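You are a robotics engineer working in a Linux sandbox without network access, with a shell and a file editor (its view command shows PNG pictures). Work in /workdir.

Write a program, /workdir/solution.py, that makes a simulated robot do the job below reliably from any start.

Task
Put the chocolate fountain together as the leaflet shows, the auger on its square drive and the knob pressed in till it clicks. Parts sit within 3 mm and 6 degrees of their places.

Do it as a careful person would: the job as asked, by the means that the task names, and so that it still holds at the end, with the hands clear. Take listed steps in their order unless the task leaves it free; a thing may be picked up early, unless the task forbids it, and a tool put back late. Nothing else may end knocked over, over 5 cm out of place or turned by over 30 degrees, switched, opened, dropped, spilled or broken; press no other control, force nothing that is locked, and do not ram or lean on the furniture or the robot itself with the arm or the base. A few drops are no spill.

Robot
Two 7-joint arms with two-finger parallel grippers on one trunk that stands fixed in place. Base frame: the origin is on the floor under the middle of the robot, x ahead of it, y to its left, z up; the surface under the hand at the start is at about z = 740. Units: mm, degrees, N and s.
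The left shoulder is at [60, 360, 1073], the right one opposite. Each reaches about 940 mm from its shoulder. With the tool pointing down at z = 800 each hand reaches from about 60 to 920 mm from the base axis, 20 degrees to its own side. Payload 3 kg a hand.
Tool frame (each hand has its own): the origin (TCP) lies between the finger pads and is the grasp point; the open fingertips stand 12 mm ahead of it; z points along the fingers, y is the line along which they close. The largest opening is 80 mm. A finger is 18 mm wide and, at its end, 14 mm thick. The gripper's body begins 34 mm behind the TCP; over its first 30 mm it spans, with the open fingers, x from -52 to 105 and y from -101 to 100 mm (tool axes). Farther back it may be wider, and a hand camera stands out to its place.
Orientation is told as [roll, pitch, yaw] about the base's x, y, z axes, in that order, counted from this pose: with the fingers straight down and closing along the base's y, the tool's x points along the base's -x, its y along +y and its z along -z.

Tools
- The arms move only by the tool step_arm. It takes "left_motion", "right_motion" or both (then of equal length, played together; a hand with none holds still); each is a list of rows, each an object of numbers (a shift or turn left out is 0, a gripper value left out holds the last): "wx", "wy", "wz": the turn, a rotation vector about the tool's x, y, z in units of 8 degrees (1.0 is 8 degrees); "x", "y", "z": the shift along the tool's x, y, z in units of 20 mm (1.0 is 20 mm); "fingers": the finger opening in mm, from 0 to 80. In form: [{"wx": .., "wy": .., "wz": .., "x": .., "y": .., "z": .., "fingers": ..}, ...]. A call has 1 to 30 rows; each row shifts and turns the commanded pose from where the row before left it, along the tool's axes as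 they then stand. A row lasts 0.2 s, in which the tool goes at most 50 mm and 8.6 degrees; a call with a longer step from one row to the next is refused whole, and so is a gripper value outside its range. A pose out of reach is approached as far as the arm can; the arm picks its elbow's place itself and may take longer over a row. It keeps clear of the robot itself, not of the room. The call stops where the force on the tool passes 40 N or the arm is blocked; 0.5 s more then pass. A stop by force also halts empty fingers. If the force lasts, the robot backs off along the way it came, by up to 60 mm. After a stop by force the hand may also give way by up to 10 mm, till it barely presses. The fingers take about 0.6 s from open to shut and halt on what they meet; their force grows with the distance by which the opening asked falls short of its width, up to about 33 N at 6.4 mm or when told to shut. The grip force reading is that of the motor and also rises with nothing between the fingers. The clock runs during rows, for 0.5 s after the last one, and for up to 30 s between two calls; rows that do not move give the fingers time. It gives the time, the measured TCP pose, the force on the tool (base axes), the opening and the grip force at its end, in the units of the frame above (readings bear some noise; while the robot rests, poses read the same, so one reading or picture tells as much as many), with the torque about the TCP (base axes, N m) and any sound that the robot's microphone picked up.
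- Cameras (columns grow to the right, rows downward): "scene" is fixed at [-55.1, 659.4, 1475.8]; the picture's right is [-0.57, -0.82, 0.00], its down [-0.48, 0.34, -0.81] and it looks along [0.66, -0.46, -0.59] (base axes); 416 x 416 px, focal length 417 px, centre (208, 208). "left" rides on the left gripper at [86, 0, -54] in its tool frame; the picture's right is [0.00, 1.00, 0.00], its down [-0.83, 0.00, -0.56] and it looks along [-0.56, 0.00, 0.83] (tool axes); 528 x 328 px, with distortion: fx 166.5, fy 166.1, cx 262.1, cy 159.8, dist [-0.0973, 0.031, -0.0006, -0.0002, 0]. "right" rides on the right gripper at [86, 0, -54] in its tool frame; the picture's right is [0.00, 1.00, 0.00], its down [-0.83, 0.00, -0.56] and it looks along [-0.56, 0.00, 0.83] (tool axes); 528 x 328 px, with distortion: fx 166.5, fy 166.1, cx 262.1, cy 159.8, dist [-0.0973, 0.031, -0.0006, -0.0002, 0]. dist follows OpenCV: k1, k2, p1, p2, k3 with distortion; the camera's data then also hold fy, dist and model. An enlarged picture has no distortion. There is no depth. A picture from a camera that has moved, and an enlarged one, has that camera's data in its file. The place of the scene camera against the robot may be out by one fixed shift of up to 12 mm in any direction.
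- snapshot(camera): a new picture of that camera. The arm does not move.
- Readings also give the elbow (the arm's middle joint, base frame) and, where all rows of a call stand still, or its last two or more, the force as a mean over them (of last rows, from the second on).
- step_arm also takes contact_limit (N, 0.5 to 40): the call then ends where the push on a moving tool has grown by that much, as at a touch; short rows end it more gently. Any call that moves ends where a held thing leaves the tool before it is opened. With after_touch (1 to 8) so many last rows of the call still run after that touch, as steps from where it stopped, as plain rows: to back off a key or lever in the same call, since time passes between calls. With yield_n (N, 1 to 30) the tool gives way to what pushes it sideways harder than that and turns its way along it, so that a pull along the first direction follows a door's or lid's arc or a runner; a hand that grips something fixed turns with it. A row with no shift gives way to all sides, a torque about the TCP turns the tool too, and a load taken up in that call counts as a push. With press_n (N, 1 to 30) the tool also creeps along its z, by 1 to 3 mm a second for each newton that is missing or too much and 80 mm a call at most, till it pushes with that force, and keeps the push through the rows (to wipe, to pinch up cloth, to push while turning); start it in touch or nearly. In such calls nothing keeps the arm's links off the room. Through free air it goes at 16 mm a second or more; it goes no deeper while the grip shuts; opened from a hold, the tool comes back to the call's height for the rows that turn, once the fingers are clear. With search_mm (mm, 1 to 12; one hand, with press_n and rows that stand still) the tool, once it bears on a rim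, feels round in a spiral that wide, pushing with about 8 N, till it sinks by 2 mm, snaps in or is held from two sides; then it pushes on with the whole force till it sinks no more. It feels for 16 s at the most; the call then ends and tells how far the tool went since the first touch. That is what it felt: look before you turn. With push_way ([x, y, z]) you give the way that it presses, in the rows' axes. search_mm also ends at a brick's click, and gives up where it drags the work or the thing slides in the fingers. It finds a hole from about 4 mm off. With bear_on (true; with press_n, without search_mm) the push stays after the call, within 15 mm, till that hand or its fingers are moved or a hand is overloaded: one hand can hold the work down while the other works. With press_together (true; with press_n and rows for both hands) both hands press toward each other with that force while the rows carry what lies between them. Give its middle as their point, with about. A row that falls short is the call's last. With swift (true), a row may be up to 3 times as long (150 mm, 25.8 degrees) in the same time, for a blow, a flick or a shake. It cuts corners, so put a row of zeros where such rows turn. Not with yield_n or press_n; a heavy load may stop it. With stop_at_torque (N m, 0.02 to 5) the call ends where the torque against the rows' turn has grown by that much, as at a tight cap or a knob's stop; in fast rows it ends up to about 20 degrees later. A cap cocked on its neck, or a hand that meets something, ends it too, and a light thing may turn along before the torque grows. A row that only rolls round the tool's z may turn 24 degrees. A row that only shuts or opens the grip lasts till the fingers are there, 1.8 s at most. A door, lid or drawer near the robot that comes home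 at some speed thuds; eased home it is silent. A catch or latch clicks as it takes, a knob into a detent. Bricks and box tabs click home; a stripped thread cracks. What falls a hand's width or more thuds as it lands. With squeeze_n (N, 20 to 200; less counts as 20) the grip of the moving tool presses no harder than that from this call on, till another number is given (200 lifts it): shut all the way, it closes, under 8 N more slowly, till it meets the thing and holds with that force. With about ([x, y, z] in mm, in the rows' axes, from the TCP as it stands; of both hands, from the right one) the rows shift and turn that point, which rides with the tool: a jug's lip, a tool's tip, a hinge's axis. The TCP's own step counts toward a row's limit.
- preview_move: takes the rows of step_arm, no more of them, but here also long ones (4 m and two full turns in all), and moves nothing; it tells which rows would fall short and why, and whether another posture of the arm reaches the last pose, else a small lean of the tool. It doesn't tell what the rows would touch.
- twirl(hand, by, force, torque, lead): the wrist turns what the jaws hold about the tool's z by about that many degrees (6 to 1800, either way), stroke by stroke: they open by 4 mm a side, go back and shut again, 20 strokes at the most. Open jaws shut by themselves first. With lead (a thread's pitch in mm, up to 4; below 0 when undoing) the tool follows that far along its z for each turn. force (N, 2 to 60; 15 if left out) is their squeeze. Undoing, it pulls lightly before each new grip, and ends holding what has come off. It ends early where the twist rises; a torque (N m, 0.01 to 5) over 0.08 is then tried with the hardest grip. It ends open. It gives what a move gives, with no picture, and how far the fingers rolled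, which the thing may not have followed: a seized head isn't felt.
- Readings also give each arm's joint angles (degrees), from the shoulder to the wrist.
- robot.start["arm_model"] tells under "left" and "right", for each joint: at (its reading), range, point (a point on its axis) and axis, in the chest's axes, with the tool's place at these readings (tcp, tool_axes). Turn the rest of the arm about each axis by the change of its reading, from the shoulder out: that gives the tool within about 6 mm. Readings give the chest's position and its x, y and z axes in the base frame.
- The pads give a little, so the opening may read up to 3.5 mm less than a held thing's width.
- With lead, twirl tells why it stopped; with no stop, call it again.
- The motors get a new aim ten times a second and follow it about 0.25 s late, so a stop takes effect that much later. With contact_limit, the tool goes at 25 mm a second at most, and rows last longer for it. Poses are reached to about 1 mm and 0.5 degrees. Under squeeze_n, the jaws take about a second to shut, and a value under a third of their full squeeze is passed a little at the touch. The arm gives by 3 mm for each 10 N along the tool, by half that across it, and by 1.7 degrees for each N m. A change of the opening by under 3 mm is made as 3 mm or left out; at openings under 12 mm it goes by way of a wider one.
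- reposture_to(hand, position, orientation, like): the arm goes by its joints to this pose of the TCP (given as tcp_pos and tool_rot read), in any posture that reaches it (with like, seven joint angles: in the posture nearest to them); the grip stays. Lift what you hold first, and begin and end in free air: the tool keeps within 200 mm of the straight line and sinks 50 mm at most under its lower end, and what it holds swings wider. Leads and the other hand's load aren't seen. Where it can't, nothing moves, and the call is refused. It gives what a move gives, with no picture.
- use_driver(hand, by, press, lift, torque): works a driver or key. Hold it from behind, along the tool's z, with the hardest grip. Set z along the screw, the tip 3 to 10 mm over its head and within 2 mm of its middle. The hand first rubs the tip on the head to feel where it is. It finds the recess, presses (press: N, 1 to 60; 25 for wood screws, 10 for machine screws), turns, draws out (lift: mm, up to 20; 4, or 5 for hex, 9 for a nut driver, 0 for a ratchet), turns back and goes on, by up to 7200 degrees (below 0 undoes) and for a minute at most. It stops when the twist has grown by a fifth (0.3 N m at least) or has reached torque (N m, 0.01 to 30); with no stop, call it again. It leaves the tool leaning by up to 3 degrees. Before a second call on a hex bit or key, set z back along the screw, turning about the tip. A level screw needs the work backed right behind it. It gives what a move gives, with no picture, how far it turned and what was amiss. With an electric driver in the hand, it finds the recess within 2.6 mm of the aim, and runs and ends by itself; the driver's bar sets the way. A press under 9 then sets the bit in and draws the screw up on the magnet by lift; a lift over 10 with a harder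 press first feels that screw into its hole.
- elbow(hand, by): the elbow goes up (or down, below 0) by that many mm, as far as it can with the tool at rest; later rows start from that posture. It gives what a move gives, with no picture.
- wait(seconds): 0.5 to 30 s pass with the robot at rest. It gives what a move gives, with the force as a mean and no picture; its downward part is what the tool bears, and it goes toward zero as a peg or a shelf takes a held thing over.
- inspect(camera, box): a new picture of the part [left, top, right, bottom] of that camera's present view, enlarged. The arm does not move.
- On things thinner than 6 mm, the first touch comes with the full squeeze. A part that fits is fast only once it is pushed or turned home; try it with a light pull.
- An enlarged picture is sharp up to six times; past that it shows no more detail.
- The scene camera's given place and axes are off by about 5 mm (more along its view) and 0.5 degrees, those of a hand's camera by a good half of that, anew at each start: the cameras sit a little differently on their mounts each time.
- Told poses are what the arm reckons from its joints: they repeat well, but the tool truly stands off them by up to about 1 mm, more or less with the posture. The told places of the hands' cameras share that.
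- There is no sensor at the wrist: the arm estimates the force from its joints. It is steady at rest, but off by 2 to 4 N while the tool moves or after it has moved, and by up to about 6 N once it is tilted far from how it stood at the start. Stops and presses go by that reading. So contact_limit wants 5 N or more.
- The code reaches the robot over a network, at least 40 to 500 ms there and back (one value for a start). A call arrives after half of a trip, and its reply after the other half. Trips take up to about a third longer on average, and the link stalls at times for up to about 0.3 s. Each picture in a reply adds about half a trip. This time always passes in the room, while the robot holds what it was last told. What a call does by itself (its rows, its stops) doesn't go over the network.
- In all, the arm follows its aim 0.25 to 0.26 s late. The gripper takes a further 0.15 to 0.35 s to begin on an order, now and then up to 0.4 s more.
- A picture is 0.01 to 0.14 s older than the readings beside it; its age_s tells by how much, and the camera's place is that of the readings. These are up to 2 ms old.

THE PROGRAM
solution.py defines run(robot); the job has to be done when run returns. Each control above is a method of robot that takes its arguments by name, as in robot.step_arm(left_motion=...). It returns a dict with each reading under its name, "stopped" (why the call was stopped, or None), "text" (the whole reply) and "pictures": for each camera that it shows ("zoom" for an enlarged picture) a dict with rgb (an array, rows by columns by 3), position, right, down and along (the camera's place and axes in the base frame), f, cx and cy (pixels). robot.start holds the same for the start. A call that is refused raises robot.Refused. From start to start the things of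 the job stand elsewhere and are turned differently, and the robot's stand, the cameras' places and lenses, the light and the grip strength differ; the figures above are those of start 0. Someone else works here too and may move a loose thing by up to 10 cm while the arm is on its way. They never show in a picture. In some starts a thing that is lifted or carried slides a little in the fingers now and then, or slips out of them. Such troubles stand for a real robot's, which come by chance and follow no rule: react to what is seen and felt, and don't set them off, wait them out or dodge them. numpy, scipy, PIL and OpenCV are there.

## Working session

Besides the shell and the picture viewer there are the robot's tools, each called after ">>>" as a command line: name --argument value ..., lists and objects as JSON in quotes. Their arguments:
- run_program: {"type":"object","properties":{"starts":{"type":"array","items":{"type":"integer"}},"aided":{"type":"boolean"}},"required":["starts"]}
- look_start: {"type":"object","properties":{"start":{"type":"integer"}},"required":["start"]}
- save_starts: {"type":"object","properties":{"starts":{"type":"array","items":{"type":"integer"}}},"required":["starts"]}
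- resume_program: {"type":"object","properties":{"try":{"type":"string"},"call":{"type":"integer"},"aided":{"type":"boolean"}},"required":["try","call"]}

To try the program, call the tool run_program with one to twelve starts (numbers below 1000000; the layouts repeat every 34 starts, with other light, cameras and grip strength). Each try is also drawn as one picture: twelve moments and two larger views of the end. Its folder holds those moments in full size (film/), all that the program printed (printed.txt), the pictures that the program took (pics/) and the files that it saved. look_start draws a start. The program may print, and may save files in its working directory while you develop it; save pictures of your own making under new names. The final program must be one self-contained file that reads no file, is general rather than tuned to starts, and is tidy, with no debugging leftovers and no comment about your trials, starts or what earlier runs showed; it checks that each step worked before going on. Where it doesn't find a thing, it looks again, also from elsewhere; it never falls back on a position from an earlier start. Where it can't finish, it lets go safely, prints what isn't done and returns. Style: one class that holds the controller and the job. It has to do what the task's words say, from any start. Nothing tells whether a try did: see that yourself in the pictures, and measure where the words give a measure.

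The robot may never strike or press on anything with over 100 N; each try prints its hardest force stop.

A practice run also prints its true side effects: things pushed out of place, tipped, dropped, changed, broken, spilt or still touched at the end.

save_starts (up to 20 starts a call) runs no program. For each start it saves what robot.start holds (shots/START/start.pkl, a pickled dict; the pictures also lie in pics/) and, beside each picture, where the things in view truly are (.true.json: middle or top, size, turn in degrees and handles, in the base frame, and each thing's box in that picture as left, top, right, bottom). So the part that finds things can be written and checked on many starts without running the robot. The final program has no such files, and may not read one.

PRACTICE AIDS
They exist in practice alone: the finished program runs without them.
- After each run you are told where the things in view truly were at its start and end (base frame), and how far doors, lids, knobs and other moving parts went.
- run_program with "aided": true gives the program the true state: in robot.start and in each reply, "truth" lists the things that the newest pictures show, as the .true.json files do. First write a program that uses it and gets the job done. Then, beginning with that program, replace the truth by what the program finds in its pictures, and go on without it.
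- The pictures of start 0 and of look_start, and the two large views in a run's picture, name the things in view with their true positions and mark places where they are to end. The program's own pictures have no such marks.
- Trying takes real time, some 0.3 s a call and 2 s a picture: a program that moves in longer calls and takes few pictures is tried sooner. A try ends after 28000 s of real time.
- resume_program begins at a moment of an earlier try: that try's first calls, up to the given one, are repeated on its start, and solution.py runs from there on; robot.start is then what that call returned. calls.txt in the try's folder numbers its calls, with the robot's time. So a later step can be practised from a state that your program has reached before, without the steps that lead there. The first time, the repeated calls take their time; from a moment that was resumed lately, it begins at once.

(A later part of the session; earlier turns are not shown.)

```bash
cd /workdir && ls && wc -l src/*.py && cat build.sh && cat src/a_head.py src/b_geom.py
```

```text
build.sh
cal0.npy
cal0.py
dbg.py
e1.py
e2.py
e3.py
e4.py
ed.py
lay.py
layouts.txt
lg.sh
lib0.py
m1.py
m2.py
m3.py
m4.py
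m5.py
m_all.py
m_emu.py
meas.py
mk.sh
mkres.py
mock.py
mont.py
off.py
ov.py
pics
runs
shots
show.py
slips.py
sm.sh
solution.py
src
start0
t_all.py
t_fall.py
t_fit.py
t_id.py
t_knob.py
t_knob2.py
t_knob3.py
t_leaf.py
t_perch.py
t_plan.py
t_refit.py
t_route.py
t_shift.py
t_sweep.py
t_top.py
t_var.py
t_why.py
vis0.py
  262 src/a_head.py
  125 src/b_geom.py
  257 src/c_vis.py
  158 src/d_mot.py
  239 src/e_look.py
  117 src/f_plan.py
  191 src/g_job.py
   80 src/h_top.py
 1429 total
#!/bin/bash
# usage: build.sh [mainfile]  (dev build with logging)
cd /workdir; cat src/*.py dbg.py ${1:-m_all.py} > solution.py; python3 -c "import ast;ast.parse(open('solution.py').read())"
"""Put the chocolate fountain together with two arms and their hand cameras.

Each part is found by matching its known outline to the pictures, taken by a grip that clears its
neighbours, measured again in the fingers, lowered onto the fountain by feel and checked by eye.
Units are mm, degrees and N. A pose is [x, y, z, roll, pitch, yaw]; a frame is a 4 x 4 matrix.
"""
import itertools

import cv2
import numpy as np
from scipy.optimize import least_squares
from scipy.sparse.csgraph import dijkstra
from scipy.spatial.transform import Rotation

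TABLE = 740.0
SIDE = {"left": 1, "right": -1}
OTHER = {"left": "right", "right": "left"}
DOWN = np.diag([-1.0, 1.0, -1.0, 1.0])
UP = np.array([0.0, 0.0, 1.0])
GRIP = np.array([[-1, 0, 0, 0], [0, 1, 0, 0], [0, 0, -1, 6], [0, 0, 0, 1.0]])  # the tool, from its pads' middle
PARK = {hand: np.array([340.0, 470 * side, 1080, 0, 0, 0]) for hand, side in SIDE.items()}
OPEN = 80.0
RELEASE = 10.0  # how much wider than a part the fingers open to let it go
LOOK = 65.0  # height over a grip from which the thing is measured
HOVER = 22.0  # height over the fountain at which a part is lined up
STAND = 22.0  # height of the auger's foot on its stand
STRAY = 100.0  # how far a thing may be from where it was last seen
PITCHES = (0, -12, -24, -33, -39, -50, 15, 30, 42, 55)
LEVELS = (0, 20, 50, 80)  # heights at which a fallen part may rest on other things
RIGHTING = (45, 55)  # pitches from which the wrist can stand a lying part up

# How the colour changes across an edge, going outward, as weights on red, green and blue.
ANY = (0, 0, 0)
DARK_IN = (0.33, 0.33, 0.33)
BRIGHT_IN = (-0.33, -0.33, -0.33)
RED_IN = (-1, 1, 0)
RED_OUT = (1, -1, 0)
WOOD_IN = (-0.7, 0, 0.7)


def tier_shape(bore, rim):
    collar = bore + 3.5
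    return dict(
        profile=[(bore, 16), (bore + 6, 0), (rim, 0), (rim - 1, 3), (0.6 * rim + 0.4 * collar, 13),
                 (collar, 19), (collar, 32), (bore, 32)],
        rings=[(bore, 32, DARK_IN), (collar, 32, ANY), (collar, 19, ANY), (rim, 0.5, ANY)],
        walls=[(collar, 19, 32, ANY)],
        marks=[(bore, 32, DARK_IN), (bore, 32, DARK_IN), (rim - 4, 5, BRIGHT_IN)])


def stand_shape(half, height):
    return dict(profile=[(0, 0), (half, 0), (half, height), (0, height)], square=True,
                squares=[(half, height, ANY), (half, 0, ANY)], silhouette=WOOD_IN, marks=[(1.12 * half, height - 4, WOOD_IN)],
                blur=5, turns=range(0, 90, 3))


# Things in their own frames. profile: (radius, height) corners of the solid. rings, squares: level
# edges (radius, height, colour). walls: cylinders (radius, bottom, top, colour) whose sides show.
# flight: a helix (radius, top, lead). marks: rings that still show in a wide picture. turns: the
# yaws that look different. enough: the share of its edges that a fit has to meet.
SHAPES = {
    "base": dict(
        profile=[(0, 0), (78, 0), (78, 35), (70, 50), (50.2, 50), (50.2, 58), (48, 58), (46, 54),
                 (46, 50), (4, 50), (4, 74), (2, 77), (0, 77)],
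        rings=[(48.0, 58, DARK_IN), (50.2, 58, RED_OUT)],
        marks=[(76, 40, RED_IN), (52, 54, RED_OUT), (45, 54, RED_IN)]),
    "drive": dict(
        profile=[(0, 50), (4, 50), (4, 74), (2.5, 77), (0, 77)], square=True,
        squares=[(2.5, 77, ANY), (4, 74, ANY)], turns=range(0, 90, 4)),
    "basin": dict(
        profile=[(7.4, 0), (46, 0), (48, 9), (88.2, 28), (88.2, 34), (85.2, 34), (84, 30),
                 (42, 11.5), (42, 4), (29.6, 4), (29.6, 26), (27.8, 26), (26, 22), (26, 4), (7.4, 4)],
        rings=[(88.2, 34, ANY), (85.2, 34, ANY), (29.6, 26, ANY), (7.4, 4, ANY), (42, 11.5, ANY)],
        marks=[(88, 34, BRIGHT_IN), (88, 34, ANY), (42, 11.5, ANY)]),
    "auger stand": dict(stand_shape(40, 22), hull=[(0, 0), (40, 0), (40, 22), (5, 22), (5, 42), (0, 42)]),
    "knob stand": stand_shape(30, 20),
    "auger": dict(
        profile=[(0, 0), (10, 0), (10, 30), (4.5, 30), (4.5, 146.5), (2, 150), (0, 150)],
        hull=[(0, 0), (10, 0), (10, 136), (4.5, 136), (4.5, 150), (0, 150)],
        rings=[(10, 0, ANY), (4.5, 147, ANY), (2, 150.5, ANY)],
        walls=[(10, 0, 30, ANY), (4.5, 138, 147, ANY)], flight=(10.25, 135.6, 15),
        turns=range(0, 360, 90), enough=0.4),
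    "column": dict(
        profile=[(11, 0), (25.5, 0), (25.5, 57), (22.5, 57), (22.5, 94), (19.5, 94), (19.5, 131),
                 (16.5, 131), (16.5, 167), (15.5, 168), (11, 168)],
        rings=[(11.1, 168, DARK_IN), (16.5, 167, ANY), (19.5, 130, ANY), (22.5, 93, ANY),
               (25.5, 56.8, ANY), (25.5, 0, ANY)],
        walls=[(16.5, 131, 167, ANY), (19.5, 94, 130, ANY), (22.5, 57, 93, ANY), (25.5, 0, 57, ANY)],
        marks=[(11, 168, DARK_IN), (17, 168, BRIGHT_IN)], blur=1),
    "large tier": tier_shape(23, 68),
    "middle tier": tier_shape(20, 56),
    "small tier": tier_shape(17, 44),
    "crown": dict(
        profile=[(17, 0), (20, 0), (20, 12), (28.1, 19), (28.1, 27), (25, 27), (25, 19), (18.2, 12.8),
                 (6.6, 12.8), (6, 9), (17, 9)],
        rings=[(28.1, 27, ANY), (25, 27, ANY), (6.6, 12.8, ANY), (18.2, 12.8, ANY)],
        marks=[(28, 27, BRIGHT_IN), (28, 27, BRIGHT_IN), (7, 12.8, DARK_IN)]),
    "knob": dict(
        profile=[(0, 0), (4.7, 0), (5.7, 1.2), (5.7, 9), (11, 9), (11, 35), (6, 39), (0, 39)],
        rings=[(4.7, 0, ANY), (5.7, 1.2, ANY), (11, 9, ANY), (11, 35, ANY), (6, 39, ANY)],
        walls=[(5.7, 1.2, 9, ANY), (11, 9, 35, ANY)], silhouette=ANY, enough=0.45),
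    "tub": dict(profile=[(0, 0), (57, 0), (57, 110), (0, 110)], rings=[(56, 108, RED_IN)],
                marks=[(56, 106, RED_IN)]),
}

# Parts on their sides. axis: its height at the middle and its slope. marks: the sides, so long.
# hold: where along it the fingers take it. shifts: the places, skews and rolls of other grips.
ACROSS = [*range(-6, 7, 2), *range(174, 187, 2)]
LYING = {
    "knob": dict(axis=(11, 0), marks=[(13, 11, DARK_IN)], blur=2.5, turns=range(0, 360, 6), hold=33,
                 shifts=((16, 23, 30), range(-180, 180, 15), (0, -8, 8))),
    "auger": dict(axis=(10, 0), marks=[(9, 10, BRIGHT_IN)], blur=2.5, length=130, turns=ACROSS, hold=122,
                  shifts=((10, 40, 70, 100, 128), (0, 180), (0, -8, 8))),
    "column": dict(axis=(23.2, 4.6), marks=[(22, 23, ANY)], blur=3, length=150, turns=ACROSS, hold=149,
                   shifts=((15, 45, 75, 112, 149), (0, 180), (0, -8, 8))),
}

# The leaflet's steps. onto: what the part is aimed at. seat: its foot's height over the table when
# home. entry: that height where it first meets the fountain. tip: how low the fingertips take it.
STEPS = {
    "basin": dict(onto="base", seat=50, entry=77, tip=17.3, width=59, spares=[8], pitches=(0, -10, 10)),
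    "auger": dict(onto="drive", seat=54, entry=77, tip=112, width=20, pitches=PITCHES[:-2],
                  spares=[18, 9], twists=(0, 12, -12, 25, -25)),
    "column": dict(onto="basin", seat=54, entry=204, tip=140, width=33, pitches=PITCHES[:-2],
                   spares=[18, 9]),
    "large tier": dict(onto="column", seat=94, entry=222, tip=21, width=53, slides=70),
    "middle tier": dict(onto="column", seat=131.3, entry=222, tip=21, width=47, slides=35),
    "small tier": dict(onto="column", seat=168, entry=222, tip=21, width=41, slides=5),
    "crown": dict(onto="column", seat=212.7, entry=222, tip=14, width=56),
    "knob": dict(onto="crown", seat=217, entry=240, width=22, slides=4, spares=[18, 9]),
}
TIERS = ("large tier", "middle tier", "small tier")
SOUGHT = ("base", "basin", "auger stand", "knob stand", "crown", "large tier", "middle tier",
          "small tier", "column", "tub", "knob")
LEAFLET_HALF, LEAFLET_TOP, LEAFLET_LEAN, WALL_BEHIND = 210.0, 265.0, np.radians(30), 200.0
CELL, PAD = 0.25, 110.0


def frame_at(point, yaw=0.0, pitch=0.0, roll=0.0):
    frame = np.eye(4)
    frame[:3, :3] = Rotation.from_euler("xyz", [roll, pitch, yaw], degrees=True).as_matrix()
    frame[:3, 3] = point
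    return frame


def tool_frames(poses):
    poses = np.atleast_2d(poses)
    frames = np.tile(np.eye(4), (len(poses), 1, 1))
    frames[:, :3, :3] = Rotation.from_euler("xyz", poses[:, 3:], degrees=True).as_matrix()
    frames[:, :3, 3] = poses[:, :3]
    return frames @ DOWN


def tool_frame(pose):
    return tool_frames(pose)[0]


def carry(frame, points):
    """Points given in a frame (or in each of a stack of frames), in the frame's parent."""
    origin = frame[:3, 3] if frame.ndim == 2 else frame[:, None, :3, 3]
    return np.asarray(points, float) @ np.swapaxes(frame[..., :3, :3], -1, -2) + origin


def local(frame, points):
    return (points - frame[:3, 3]) @ frame[:3, :3]


def shifted(frame, shift):
    return frame_at(shift) @ frame


def moved(pose, shift):
    return pose + np.r_[shift, 0, 0, 0]


def unit(vectors):
    return vectors / (np.linalg.norm(vectors, axis=-1, keepdims=True) + 1e-9)


def wrap(angle, period=360.0):
    return (angle + period / 2) % period - period / 2


def heading(vector):
    return np.degrees(np.arctan2(vector[..., 1], vector[..., 0]))


def lean(frame):
    return np.degrees(np.arccos(np.clip(frame[2, 2], -1, 1)))


def radius_of(name):
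    return max(radius for radius, _ in SHAPES[name]["profile"])


def height_of(name):
    return max(z for _, z in SHAPES[name]["profile"])


def middle_of(name, frame):
    return carry(frame, UP * height_of(name) / 2)


def lies(frame):
    return lean(frame) > 45


def yaw_of(frame):
    """How a thing is turned; if it lies, the way its foot points."""
    return heading(-frame[:3, 2] if lies(frame) else frame[:3, 0])


def resting(name, point, yaw, lying=False):
    """A thing's frame on the table, with its middle over the point."""
    if not lying:
        return frame_at([point[0], point[1], TABLE], yaw)
    height, slope = LYING[name]["axis"]
    return frame_at([point[0], point[1], TABLE + height], yaw, -90 - slope) @ frame_at(-height_of(name) / 2 * UP)


def spun(frame, turn):
    """The frame turned about its own z."""
    return frame @ frame_at([0, 0, 0], turn)


def tipped(name, frame, yaw, pitch=0.0, roll=0.0):
    """The frame turned about the thing's middle, by angles about the base's axes."""
    middle = middle_of(name, frame)
    return frame_at(middle, yaw, pitch, roll) @ frame_at(-middle) @ frame


def settled(name, frame):
    """The frame laid flat on the table."""
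    lying = name == "knob" or name in LYING and lies(frame)
    flat = resting(name, middle_of(name, frame), heading(-frame[:3, 2]), lying)
    return spun(flat, heading((np.linalg.inv(flat) @ frame)[:3, 0]))


class Fountain:
    def __init__(self, robot):
        self.robot = robot
        self.reading = robot.start
        self.yaw = {hand: robot.start[hand + "_tool_rot"][2] for hand in SIDE}
        self.shoulder = {hand: np.add(robot.start["arm_model"][hand]["point"][1],
                                      robot.start["chest position"]) for hand in SIDE}
        self.lens = {hand: robot.start["pictures"][hand] for hand in SIDE}
        self.mount = {hand: np.linalg.inv(self.tool(hand)) @ self.camera_frame(self.lens[hand])
                      for hand in SIDE}
        self.trim = {hand: np.eye(4) for hand in SIDE}
        self.fields = {}
        self.place = {}
        self.lost = set(SOUGHT)
        self.fallen = set()
        self.held = {}
        self.calibrated = set()
        self.leaflet_match = 0.5
        self.turned = {"base": 0}
        self.clicked = False
        self.proof = {}
        self.stack = ["base"]
        self.troubles = np.empty((0, 6))

    # ---- solids and free room ----

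    def field(self, name, kind):
        """Signed distance from a thing's profile, on a grid of radius and height."""
        if (name, kind) not in self.fields:
            corners = np.array(SHAPES[name].get(kind, SHAPES[name]["profile"]), float) + [0, PAD]
            width, height = ((corners.max(0) + PAD) / CELL).astype(int)
            solid = np.zeros((height, width), np.uint8)
            cv2.fillPoly(solid, [np.round(corners / CELL).astype(np.int32)], 1)
            outside, inside = (cv2.distanceTransform(m, cv2.DIST_L2, 5) for m in (1 - solid, solid))
            self.fields[name, kind] = (outside - np.maximum(inside - 1, 0)) * CELL
        return self.fields[name, kind]

    def distance(self, name, frame, points, kind="profile", spread=0.0):
        """Signed distance of the points from a thing that is taken as wider by spread."""
        x, y, z = np.moveaxis(local(frame, points), -1, 0)
        if name == "leaflet":
            front = z * np.sin(LEAFLET_LEAN) - x * np.cos(LEAFLET_LEAN)
            return np.maximum.reduce([front, np.abs(y) - LEAFLET_HALF - 10, z - LEAFLET_TOP]) - spread
        radius = np.maximum(abs(x), abs(y)) if SHAPES[name].get("square") else np.hypot(x, y)
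        field = self.field(name, kind)
        rows = np.clip((z + PAD) / CELL + 0.5, 0, field.shape[0] - 1).astype(int)
        return field[rows, np.clip((radius - spread) / CELL + 0.5, 0, field.shape[1] - 1).astype(int)]

    @staticmethod
    def hand_balls(opening):
        """The gripper and wrist as balls (x, y, z, radius) in the tool frame."""
        half, grid = opening / 2, itertools.product
        balls = [(x, s * (half + y), z, 4) for x, s, y, z in grid((-5, 0, 5), (-1, 1), (4, 10), (8, 2, -4))]
        balls += [(x, s * (half + y), z, 7) for x, s, (y, z) in grid((-4, 4), (-1, 1), ((14, -13), (19, -25)))]
        balls += [(x, y, -44, 10) for x, y in grid((-10, 0, 10), np.linspace(-92, 92, 17))]
        balls += [(0, y, z, 23) for y, z in grid(np.linspace(-82, 82, 7), (-64, -86))]
        balls += [(-38, 0, -64, 19), (-38, 0, -85, 19), (93, 0, -63, 19), (68, 0, -75, 10), (45, 0, -85, 10),
                  (0, 0, -137, 48), (-45, 45, -130, 26), (-45, -45, -130, 26), (0, 0, -195, 56), (0, 0, -245, 52)]
        return np.array(balls, float)

    @staticmethod
    def skin(name, frame):
        """Points spread over a thing's surface."""
        corners = np.array(SHAPES[name].get("hull", SHAPES[name]["profile"]), float)
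        points = []
        for a, b in zip(corners, np.roll(corners, 1, 0)):
            for radius, z in np.linspace(a, b, int(np.linalg.norm(b - a) / 18) + 1, endpoint=False):
                turn = np.linspace(0, 2 * np.pi, int(radius / 3) + 4, endpoint=False)
                points += [(radius * np.cos(t), radius * np.sin(t), z) for t in turn]
        return carry(frame, points)

    def posture(self, hand, poses):
        """Elbow and wrist for each pose, with the elbow up, and the slack left to the joints' limits."""
        poses = np.atleast_2d(poses)
        frames, shoulder = tool_frames(poses), self.shoulder[hand]
        along = frames[:, :3, 2]
        flange = frames[:, :3, 3] - 207 * along
        forearm = unit(flange - shoulder)
        for _ in range(4):
            out = unit(forearm - along * (forearm * along).sum(1, keepdims=True))
            wrist = flange - 88 * out
            span = np.linalg.norm(wrist - shoulder, axis=1, keepdims=True)
            line = (wrist - shoulder) / span
            rise = unit(UP - line * line[:, 2:])
            part = np.clip((span ** 2 + 326.6 ** 2 - 392.8 ** 2) / (2 * span), -326.6, 326.6)
            height = np.sqrt(326.6 ** 2 - part ** 2)
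            elbow = shoulder + part * line + height * rise
            dip = np.arctan2(height, span - part) + np.radians(12.1)
            forearm = np.cos(dip) * line - np.sin(dip) * rise
        twist = np.degrees(np.arctan2(-(out * frames[:, :3, 1]).sum(1), -(out * frames[:, :3, 0]).sum(1)))
        rough = poses[:, 5] - heading(wrist - shoulder)
        twist = SIDE[hand] * (rough + wrap(twist - rough))
        bend = np.degrees(np.arccos(np.clip((forearm * along).sum(1), -1, 1)))
        limits = [0.5 * (716 - span[:, 0]), 0.5 * (span[:, 0] - 230), twist + 195, 100 - twist, bend - 12, 150 - bend]
        return elbow, wrist, np.min(limits, axis=0)

    def arm_balls(self, hand, poses, opening):
        elbow, wrist, slack = self.posture(hand, poses)
        tool = self.hand_balls(opening)
        centres = carry(tool_frames(poses), tool[:, :3])
        share = np.linspace(0, 1, 9)[None, :, None]
        forearm = wrist[:, None] * (1 - share) + elbow[:, None] * share
        return np.hstack([centres, forearm]), np.r_[tool[:, 3], np.full(9, 68.0)], slack

    def room(self, hand, poses, opening=OPEN, load=None, skip=(), floor=0.0, far=None):
        """The gap that arm and load (name, grip) leave at each pose; the joints' limits count as walls.

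        The things in skip are left out, and fingers and load may come nearer to the table by floor.
        The other hand is at the pose far, or else parked.
        """
        poses = np.atleast_2d(poses)
        centres, radii, slack = self.arm_balls(hand, poses, opening)
        result, within = 3 + 2 * slack, slack > -15
        if not within.any():
            return result
        centres = centres[within]
        far_centres, far_radii, _ = self.arm_balls(OTHER[hand], PARK[OTHER[hand]] if far is None else far, OPEN)
        big, far_big = radii > 15, far_radii > 15
        apart = np.linalg.norm(centres[:, big, None] - far_centres[0, far_big], axis=-1)
        gaps = [result[within], (apart - radii[big, None] - far_radii[far_big]).min((1, 2)) - 25]
        if load:
            extra = carry(tool_frames(poses[within]), self.skin(*load))
            centres, radii = np.hstack([centres, extra]), np.r_[radii, np.zeros(extra.shape[1])]
        gaps.append((centres[..., 2] - radii + floor * (radii < 8)).min(1) - TABLE)
        if "leaflet" in self.place:
            gaps.append(self.place["leaflet"][0, 3] + WALL_BEHIND - (centres[..., 0] + radii).max(1))
        gaps += [(self.distance(name, frame, centres, "hull", STRAY * self.astray(name)) - radii).min(1)
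                 for name, frame in self.place.items() if name not in skip]
        result[within] = np.min(gaps, axis=0)
        return result

    @staticmethod
    def path(corners, stride=15.0, turn=6.0):
        """Poses along straight legs through the corners, the first corner left out."""
        legs = []
        for a, b in zip(corners, corners[1:]):
            count = max(np.linalg.norm(b[:3] - a[:3]) / stride, np.abs(b[3:] - a[3:]).sum() / turn, 1)
            legs.append(np.linspace(a, b, int(np.ceil(count)) + 1)[1:])
        return np.vstack(legs)

    def azimuth(self, hand, point):
        return float(heading(np.asarray(point[:3]) - self.shoulder[hand]))

    def pose_for(self, hand, frame):
        """A tool frame as a pose, its yaw within the turn that this wrist can make."""
        angles = Rotation.from_matrix((frame @ DOWN)[:3, :3]).as_euler("xyz", degrees=True)
        middle = self.azimuth(hand, frame[:3, 3]) - 47 * SIDE[hand]
        return np.r_[frame[:3, 3], angles[:2], middle + wrap(angles[2] - middle)]
```

```bash
cd /workdir && cat src/c_vis.py src/d_mot.py
```

```text
    # ---- pictures ----

    @staticmethod
    def camera_frame(picture):
        u, _, vt = np.linalg.svd(np.stack([picture[axis] for axis in ("right", "down", "along")], 1))
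        frame = frame_at(picture["position"])
        frame[:3, :3] = u @ vt
        return frame

    @staticmethod
    def project(view, points):
        x, y, z = np.moveaxis(local(view["frame"], points), -1, 0)
        z = np.maximum(z, 1.0)
        x, y = x / z, y / z
        if view.get("dist") is not None:
            k1, k2, p1, p2, _ = view["dist"]
            square = np.minimum(x * x + y * y, 6.0)
            bulge = 1 + square * (k1 + k2 * square)
            x, y = (x * bulge + 2 * p1 * x * y + p2 * (square + 2 * x * x),
                    y * bulge + 2 * p2 * x * y + p1 * (square + 2 * y * y))
        return np.stack([view["cx"] - 0.5 + view["f"] * x, view["cy"] - 0.5 + view.get("fy", view["f"]) * y], -1)

    def develop(self, hand, picture):
        """A picture with its true camera frame and its colour gradients."""
        told = self.camera_frame(picture)
        view = dict(picture, told=told, frame=told @ self.trim[hand], hand=hand,
                    tool=self.tool(hand), opening=self.opening(hand))
        view["tone"] = 16 * np.sqrt(picture["rgb"].astype(np.float32) + 4)
        smooth = cv2.GaussianBlur(view["tone"], (0, 0), 1.0)
        view["slope"] = [cv2.Sobel(smooth, cv2.CV_32F, dx, 1 - dx) / 8 for dx in (1, 0)]
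        view["noise"] = max(0.8, 3 * float(np.median(np.abs(view["slope"][0]))))
        return view

    def wide_view(self, hand):
        return self.develop(hand, self.robot.snapshot(camera=hand)["pictures"][hand])

    def close_view(self, hand, points, margin):
        """An enlarged picture that holds the points and margin mm around them, or None."""
        lens = self.lens_at(hand, self.pose(hand))
        around = np.vstack([np.eye(3)[:2], -np.eye(3)[:2]]) * margin
        pixels = self.project(lens, (points[:, None] + around).reshape(-1, 3))
        size = np.array(lens["rgb"].shape[1::-1])
        middle = (pixels.min(0) + pixels.max(0)) / 2
        half = np.maximum(np.ptp(pixels, axis=0) / 2 + 2, size / 12)
        low, high = np.clip(middle - half, 0, size).astype(int), np.clip(middle + half, 0, size).astype(int)
        if (high - low).min() < 20:
            return None
        reply = self.robot.inspect(camera=hand, box=[int(v) for v in (*low, *high)])
        return self.develop(hand, reply["pictures"]["zoom"])

    def outline(self, name, eye):
        """A thing's edges from an eye in its frame: rows of point, tangent, outward step and colour."""
        def edge(points, outward, colour):
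            outward, colour = (np.broadcast_to(v, points.shape) for v in (outward, colour))
            return np.hstack([points, unit(np.gradient(points, axis=0)), outward, colour])

        if name == "leaflet":
            slope = np.array([np.tan(LEAFLET_LEAN), 0, 1]) * LEAFLET_TOP
            ends = np.array([[0, -LEAFLET_HALF, 1], [0, LEAFLET_HALF, 1]])
            return np.vstack([edge(np.linspace(*ends, 22), [-1, 0, 0], BRIGHT_IN)] +
                             [edge(np.linspace(end, end + 0.3 * slope, 16), unit(end), BRIGHT_IN) for end in ends])
        shape, edges = SHAPES[name], []
        bearing, away = np.arctan2(eye[1], eye[0]), np.hypot(eye[0], eye[1])

        def spokes(turn):
            return np.stack([np.cos(turn), np.sin(turn), np.zeros_like(turn)], -1)

        for radius, z, colour in shape.get("rings", ()):
            out = spokes(np.linspace(0, 2 * np.pi, int(np.clip(2.5 * radius, 28, 72)), endpoint=False))
            edges.append(edge(radius * out + z * UP, out, colour))
        for half, z, colour in shape.get("squares", ()):
            for out in spokes(np.arange(4) * np.pi / 2):
                across = np.linspace(-0.85, 0.85, 14)[:, None] * np.cross(UP, out)
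                edges.append(edge(half * (out + across) + z * UP, out, colour))
        for radius, low, high, colour in shape.get("walls", ()):
            if away > 1.2 * radius:
                heights = np.linspace(low + 1, high - 1, int(np.clip((high - low) / 1.3, 6, 16)))[:, None]
                for out in spokes(bearing + np.array([-1, 1]) * np.arccos(radius / away)):
                    edges.append(edge(radius * out + heights * UP, out, colour))
        if "flight" in shape:
            radius, top, lead = shape["flight"]
            turn = np.radians(np.arange(-2460, 0, 12.0))
            flight = edge(radius * spokes(turn) + (top + lead * turn[:, None] / (2 * np.pi)) * UP, spokes(turn), ANY)
            edges.append(flight[np.abs(np.cos(turn - bearing)) < 0.6])
        edges = np.vstack(edges)
        return self.silhouette(name, edges, eye) if "silhouette" in shape else edges

    def silhouette(self, name, edges, eye):
        """Those edges that have the thing on one side only, with its colour against the ground."""
        rays = unit(edges[:, :3] - eye)
        side = unit(np.cross(rays, edges[:, 3:6]))
        line = edges[:, None, :3] + np.arange(-45, 45, 1.0)[:, None] * rays[:, None]
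        plus, minus = (self.distance(name, np.eye(4), line + step * side[:, None]).min(1) for step in (1, -1))
        edges[:, 6:9], edges[:, 9:] = side * np.sign(plus - minus)[:, None], SHAPES[name]["silhouette"]
        return edges[np.maximum(plus, minus) > 0.7]

    def in_sight(self, view, points, solids):
        """Which points neither the solids nor the hand's own fingers hide."""
        rays = view["frame"][:3, 3] - points
        steps = np.r_[np.arange(1.2, 30, 1.2), np.arange(30, 260, 3.0)]
        length = np.linalg.norm(rays, axis=1, keepdims=True)
        samples = points[:, None] + rays[:, None] * np.minimum(steps / length, 0.9)[..., None]
        clear = np.ones(len(points), bool)
        for name, frame in solids.items():
            clear &= self.distance(name, frame, samples).min(1) > -0.45
        near = points[:, None] + rays[:, None] * (1 - np.minimum(np.arange(60, 150, 3.0) / length, 1))[..., None]
        x, y, z = np.moveaxis(local(view["tool"], near), -1, 0)
        side = np.abs(y) - view["opening"] / 2
        finger = (np.abs(x) < 11) & (z < 13.5) & (side > np.where(z > -9, -1, 6)) & (side < np.where(z > -9, 16, 28))
        palm = (np.abs(x) < 22) & (z < -33) & (np.abs(y) < 105)
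        pixels = self.project(view, points)
        inside = ((pixels > 4) & (pixels < np.array(view["rgb"].shape[1::-1]) - 5)).all(1)
        return clear & inside & ~(finger | palm).any(1)

    def solids(self, view, name, frame):
        """The thing at this frame, with all else that could stand before it."""
        solids = {other: at for other, at in self.place.items() if other in self.stack or not self.astray(other)}
        if name in self.stack and name in solids:
            solids.update({other: shifted(solids[other], (frame - solids[name])[:3, 3] * [1, 1, 0]) for other in self.stack})
        if view["hand"] in self.held:
            load, grip = self.load(view["hand"])
            solids[load] = view["tool"] @ grip
        solids[name] = frame
        if name == "leaflet":
            del solids[name]
        eye, middle = view["frame"][:2, 3], frame[:2, 3]
        reach = np.linalg.norm(eye - middle) + 170
        return {other: at for other, at in solids.items() if other == "leaflet"
                or np.linalg.norm(at[:2, 3] - eye) + np.linalg.norm(at[:2, 3] - middle) < reach + 90}

    def edges(self, name, frame, view):
        """The visible edge points with pixel, outward normal in the picture and colour."""
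        rows = self.outline(name, local(frame, view["frame"][:3, 3]))
        points = carry(frame, rows[:, :3])
        keep = self.in_sight(view, points, self.solids(view, name, frame))
        rows, points = rows[keep], points[keep]
        pixels = self.project(view, points)
        tangent, outward = (self.project(view, points + 0.1 * rows[:, k:k + 3] @ frame[:3, :3].T) - pixels
                            for k in (3, 6))
        normals = unit(tangent[:, ::-1] * [1, -1])
        normals *= np.where((normals * outward).sum(1, keepdims=True) < 0, -1, 1)
        return points, pixels, normals, rows[:, 9:]

    @staticmethod
    def contrast(view, pixels, normals, colours):
        """How strongly the picture changes across each edge at the pixels (samples, edges, 2)."""
        spots = np.ascontiguousarray(pixels, np.float32)
        dx, dy = (cv2.remap(slope, spots, None, cv2.INTER_LINEAR) for slope in view["slope"])
        nx, ny, colours = (v.astype(np.float32) for v in (normals[:, :1], normals[:, 1:], colours))
        across, along = dx * nx + dy * ny, dx * ny - dy * nx
        strength = np.where(colours.any(1), (across * colours).sum(-1), np.sqrt((across ** 2).mean(-1)))
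        return np.maximum(strength - 0.7 * np.sqrt((along ** 2).mean(-1)), 0)

    def scan(self, name, view, frame, shifts):
        """How well the thing's edges match at each shift of the frame, from 0 to 1."""
        points, _, normals, colours = self.edges(name, frame, view)
        if not len(points):
            return np.zeros(len(shifts))
        keep = slice(None, None, 1 + len(points) // 110)
        pixels = self.project(view, points[keep] + shifts[:, None])
        strength = self.contrast(view, pixels, normals[keep], colours[keep])
        return (strength / (strength + 3 * view["noise"])).sum(1) / max(strength.shape[1], 25)

    def refine(self, name, view, frame, freedom, pivot=None):
        """Draw the frame onto the edges; gives it with the share of edge points that were met.

        freedom is how far it may be off, along and about its own axes or those of the frame pivot.
        """
        pivot = frame if pivot is None else pivot
        first, change, prior = frame, np.zeros(6), np.diag(1 / np.square(freedom))
        for window in (5.0, 3.5, 2.5, 2.5, 2.5):
            points, pixels, normals, colours = self.edges(name, frame, view)
            if len(points) < 12:
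                return first, 0.0
            pull = np.stack([((self.project(view, points + 0.1 * axis) - pixels) * normals).sum(1) * 10
                             for axis in pivot[:3, :3].T], 1)
            scale = max(1.0, 0.25 * float(np.median(np.linalg.norm(pull, axis=1))))
            steps = np.linspace(-window, window, 41)
            strength = self.contrast(view, pixels + scale * steps[:, None, None] * normals, normals, colours)
            peak = (strength >= np.roll(strength, 1, 0)) & (strength > np.roll(strength, -1, 0))
            peak[[0, -1]] = False
            worth = peak * strength * np.exp(-(steps[:, None] / window) ** 2)
            found = worth.max(0) > view["noise"]
            if found.sum() < 12:
                return first, 0.0
            misses = steps[worth.argmax(0)][found]
            slopes = np.hstack([pull, np.radians(np.cross(local(pivot, points), pull))])[found] / scale
            step = np.zeros(6)
            for _ in range(6):
                weight = 40 / len(misses) / (1 + ((misses - slopes @ step) / (0.3 * window)) ** 2) ** 2
                step = np.linalg.solve(slopes.T @ (weight[:, None] * slopes) + prior,
                                       slopes.T @ (weight * misses) - prior @ change)
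            change += step
            frame = pivot @ frame_at(change[:3], *change[:2:-1]) @ np.linalg.inv(pivot) @ first
        return frame, (np.abs(misses) < 1.1).sum() / max(len(points), 40)

    def seek(self, name, view, frames, reach, freedom, axes=None, pivot=None, stiffness=0.0):
        """The best fit within reach of any of the frames, searching along two axes (x and y if None).

        stiffness is what each degree counts against a fit that leans from the middle one of the frames.
        """
        def merit(fit):
            match = self.scan(name, view, fit[0], np.zeros((1, 3)))[0]
            return match + 0.3 * fit[1] - stiffness * lean(np.linalg.inv(frames[len(frames) // 2]) @ fit[0])

        eye, axes = view["frame"][:3, 3], np.eye(3)[:2] if axes is None else axes
        ray = carry(frames[0], self.outline(name, local(frames[0], eye))[:, :3].mean(0)) - eye
        stride = max(2.2 * np.linalg.norm(ray) / view["f"], reach / 28)
        line = np.arange(-(reach // stride), reach // stride + 1) * stride
        shifts = np.array(list(itertools.product(line, line))) @ axes
        scores = np.array([self.scan(name, view, frame, shifts) for frame in frames])
        starts = [shifted(frames[k], shifts[scores[k].argmax()]) for k in np.argsort(-scores.max(1))[:6]]
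        fits = [self.refine(name, view, frame, freedom, pivot) for frame in starts + [frames[len(frames) // 2]]]
        if min(freedom[:3]) > 1:
            best = max(fits, key=merit)[0]
            fits += [self.refine(name, view, shifted(best, depth * unit(ray)), freedom, pivot) for depth in (-4, -2, 2, 4)]
        return max(fits, key=merit)

    def darkness(self, name, frame, view):
        """The share of a thing's outline that is in sight and has it darker than all around."""
        points, pixels, normals, _ = self.edges(name, frame, view)
        if len(points) < 12:
            return 0.0
        per_mm = view["f"] / np.linalg.norm(points.mean(0) - view["frame"][:3, 3])
        grey = cv2.GaussianBlur(view["rgb"].mean(2).astype(np.float32), (0, 0), 0.5 * per_mm)
        inside, outside = (cv2.remap(grey, np.float32(pixels + step * per_mm * normals)[None], None,
                                     cv2.INTER_LINEAR, borderMode=cv2.BORDER_REPLICATE)[0] for step in (-2, 4))
        dark = (inside < 0.9 * outside) & (inside < 0.8 * np.median(outside))
        return dark.sum() / len(self.outline(name, local(frame, view["frame"][:3, 3])))

    def sweep(self, name, view, level, lying):
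        """Frames level mm over the table at which a wide picture shows the thing's marks, best first."""
        shape, cell = (LYING if lying else SHAPES)[name], 2.0
        length = shape.get("length", 0)
        yaws = range(0, 180, 6) if length else [0]
        axes = np.arange(250, 1120, cell), view["frame"][1, 3] + np.arange(-400, 400, cell)
        grid = np.stack(np.meshgrid(*axes, indexing="ij"), -1)
        size = grid.shape[:2]
        total = np.zeros((len(yaws), *size), np.float32)
        for radius, z, colour in shape.get("marks", ()):
            pixels = self.project(view, np.dstack([grid, np.full(size, TABLE + level + z)]))
            plane = cv2.remap(view["tone"], np.float32(pixels), None, cv2.INTER_LINEAR, borderMode=cv2.BORDER_REPLICATE)
            plane = plane @ np.float32(colour if any(colour) else DARK_IN)
            plane = cv2.GaussianBlur(plane, (0, 0), shape.get("blur", 1.5) / cell)
            dx, dy = (cv2.Sobel(plane, cv2.CV_32F, 1 - k, k) / 8 for k in (1, 0))
            for (layer, yaw), step in itertools.product(zip(total, yaws), range(24)):
                turn = np.radians(yaw + 90 + 180 * step if length else 15 * step)
                c, s = np.float32([np.cos(turn), np.sin(turn)])
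                across = dx * c + dy * s if any(colour) else np.abs(dx * c + dy * s)
                strength = np.maximum(across - 0.5 * np.abs(dx * s - dy * c), 0)
                x, y = (radius * np.array([c, s]) + length * (step / 23 - 0.5) * np.array([-s, c])) / cell
                layer += cv2.warpAffine(strength / (strength + 3), np.float32([[1, 0, -y], [0, 1, -x]]), size[::-1])
        best = total.max(0) / (24 * len(shape.get("marks", [0])))
        peaks = np.argwhere((best == cv2.dilate(best, np.ones((21, 21), np.uint8))) & (best > 0.3))
        return [shifted(resting(name, grid[i, j], yaws[total[:, i, j].argmax()], lying), level * UP)
                for i, j in sorted(peaks, key=lambda peak: -best[tuple(peak)])]

    # ---- readings and moves ----

    def pose(self, hand):
        roll, pitch, yaw = self.reading[hand + "_tool_rot"]
        return np.r_[self.reading[hand + "_tcp_pos"], roll, pitch, self.yaw[hand] + wrap(yaw - self.yaw[hand])]

    def tool(self, hand):
        return tool_frame(self.pose(hand))

    def opening(self, hand):
        return self.reading[hand + "_grip_width"]

    def command(self, hand, rows, **options):
        """Play the rows; gives why they stopped early, or None."""
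        self.reading = self.robot.step_arm(**{hand + "_motion": rows}, **options)
        self.yaw[hand] = self.pose(hand)[5]
        heard = [line for line in self.reading["text"].splitlines() if "heard" in line]
        self.clicked |= any("snap" in line or "click" in line for line in heard)
        if hand in self.held and (self.opening(hand) < self.held[hand]["width"] - 5
                                  or "left the tool" in (self.reading["stopped"] or "")):
            name = self.held[hand]["name"]
            self.let_go(hand, fallen=True)
            raise RuntimeError(f"the {name} slipped out of the fingers")
        return self.reading["stopped"]

    def let_go(self, hand, fallen=False):
        """Open the fingers and rise. Over the fountain's middle the load counts as on it, else as on the table."""
        held = self.held.pop(hand)
        name, frame = held["name"], self.tool(hand) @ held["grip"]
        if np.linalg.norm((frame - self.place["base"])[:2, 3]) < 15 and not lies(frame):
            self.turned[name] = yaw_of(frame)
            self.stack.append(name)
            self.restack(self.place["base"][:3, 3])
        else:
            self.keep(name, settled(name, frame))
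            self.fallen.discard(name)
            if fallen:
                self.fallen.add(name)
                self.lost.add(name)
        self.fingers(hand, held["width"] + RELEASE + 2)
        self.rise(hand, 45)
        self.fingers(hand, OPEN)

    def fingers(self, hand, opening):
        self.command(hand, [{"fingers": float(min(opening, OPEN))}, {}, {}])

    def glide(self, hand, goal, stride=40.0, **options):
        """Move straight to a pose; gives why it stopped early, or None."""
        poses = self.path([self.pose(hand), goal], stride, 7.0)
        for leg in np.array_split(poses, -(-len(poses) // 24)):
            frames = tool_frames(np.vstack([self.pose(hand), leg]))
            steps = np.linalg.inv(frames[:-1]) @ frames[1:]
            turns = Rotation.from_matrix(steps[:, :3, :3]).as_rotvec(degrees=True)
            rows = [dict(zip(("x", "y", "z", "wx", "wy", "wz"), map(float, numbers)))
                    for numbers in np.hstack([steps[:, :3, 3] / 20, turns / 8])]
            stopped = self.command(hand, rows + [{}], **options)
            if stopped:
                return stopped
        return None

    def move(self, hand, goal, stride=40.0, **options):
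        """Move straight through free air, and make sure of having arrived."""
        for _ in range(3):
            stopped = self.glide(hand, goal, stride, **options)
            if stopped:
                raise RuntimeError(f"the {hand} arm was stopped: {stopped}")
            miss = np.abs(self.pose(hand) - goal)
            if miss[:3].max() < 4 and miss[3:].max() < 2:
                return
        raise RuntimeError(f"the {hand} arm fell short")

    def settle(self, hand, goal, tolerance, tip=(0, 0, 0)):
        """Move to a pose near by, and trim it till the tool's point tip is in place."""
        if np.abs(self.pose(hand) - goal).max() > 1.5:
            self.move(hand, goal, 15.0)
        for _ in range(4):
            miss = carry(tool_frame(goal), tip) - carry(self.tool(hand), tip)
            if np.linalg.norm(miss[:2]) < tolerance and abs(miss[2]) < 1:
                break
            self.move(hand, moved(self.pose(hand), 0.8 * miss))

    def rise(self, hand, height):
        self.move(hand, moved(self.pose(hand), height * UP), 15.0)

    def retreat(self, hand):
        """Go straight up above all that stands on the table, drawing the arm in where it must."""
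        pose = self.pose(hand)
        inward = unit(np.r_[self.shoulder[hand][:2] - pose[:2], 0])
        for pull in range(0, 200, 20):
            goal = moved(pose, max(1020 - self.lowest(hand), 0) * UP + pull * inward)
            if self.posture(hand, goal)[2][0] > 0:
                return self.move(hand, goal, 25.0)
        return self.rise(hand, 50)

    def load(self, hand):
        return (self.held[hand]["name"], self.held[hand]["grip"]) if hand in self.held else None

    def lowest(self, hand):
        """The height of the load's lowest point, or else of the grasp point."""
        points = self.skin(*self.load(hand)) if hand in self.held else np.zeros((1, 3))
        return carry(self.tool(hand), points)[:, 2].min()

    def route(self, hand, goal):
        """Corners of a short and roomy way to the goal, or None; a load goes up first, and then across."""
        start = self.pose(hand)
        scale = np.array([1, 1, 1, 3, 3, 3])

        def gaps(poses):
            return self.room(hand, poses, self.opening(hand), self.load(hand), far=self.pose(OTHER[hand]))

        ends, top, nodes = gaps([start, goal]), max(start[2], goal[2]), []
        if ends[1] < 1:
            return None
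        for end in (start, goal, (start + goal) / 2):
            inward = unit(self.shoulder[hand][:2] - end[:2])
            heights = [end[2] + 45, top, top + 60, max(top + 120, 980), max(top + 120, 1090)]
            nodes += [np.r_[end[:2] + pull * inward, height, tilt * end[3:5], end[5]]
                      for height, pull, tilt in itertools.product(heights, (0, 110), (0, 1))]
        nodes += [moved(start, [35 * x, 35 * y, 10]) for x, y in itertools.product((-1, 0, 1), repeat=2)]
        nodes = np.unique(np.round(nodes), axis=0)
        nodes = np.vstack([start, goal, nodes[gaps(nodes) > 8]])
        legs, low = nodes[:, None] - nodes, np.minimum.outer(nodes[:, 2], nodes[:, 2]) < top - 30
        cost = np.linalg.norm(legs * scale, axis=-1) + 80
        cost += 3 * (hand in self.held) * low * np.linalg.norm(legs[..., :2], axis=-1)
        tried = set()
        while True:
            length, before = dijkstra(cost, indices=0, return_predecessors=True)
            if length[1] == np.inf:
                return None
            way = [1]
            while way[0]:
                way.insert(0, before[way[0]])
            if tried >= set(zip(way, way[1:])):
                return nodes[way[1:]]
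            for leg in set(zip(way, way[1:])) - tried:
                poses = self.path(nodes[list(leg)])
                near = np.min([gap - 3 + 0.25 * np.linalg.norm(poses[:, :3] - end[:3], axis=1)
                               for gap, end in zip(ends, (start, goal))], axis=0)
                found = gaps(poses)
                blocked = (found < np.minimum(near, 8)).any()
                cost[leg] += np.inf if blocked else 0.55 * max((np.minimum(near, 35) - found).max(), 0) ** 2
                tried.add(leg)

    def travel(self, hand, goal):
        way = self.route(hand, goal)
        if way is None:
            self.retreat(hand)
            way = self.route(hand, goal)
        if way is None:
            raise RuntimeError(f"no free way for the {hand} arm")
        for corner in way:
            if np.abs(corner - self.pose(hand)).max() > 2:
                self.move(hand, corner, 30.0 if hand in self.held else 45.0)

    def park(self, hand):
        if np.abs(PARK[hand] - self.pose(hand)).max() > 20:
            self.travel(hand, PARK[hand])
```

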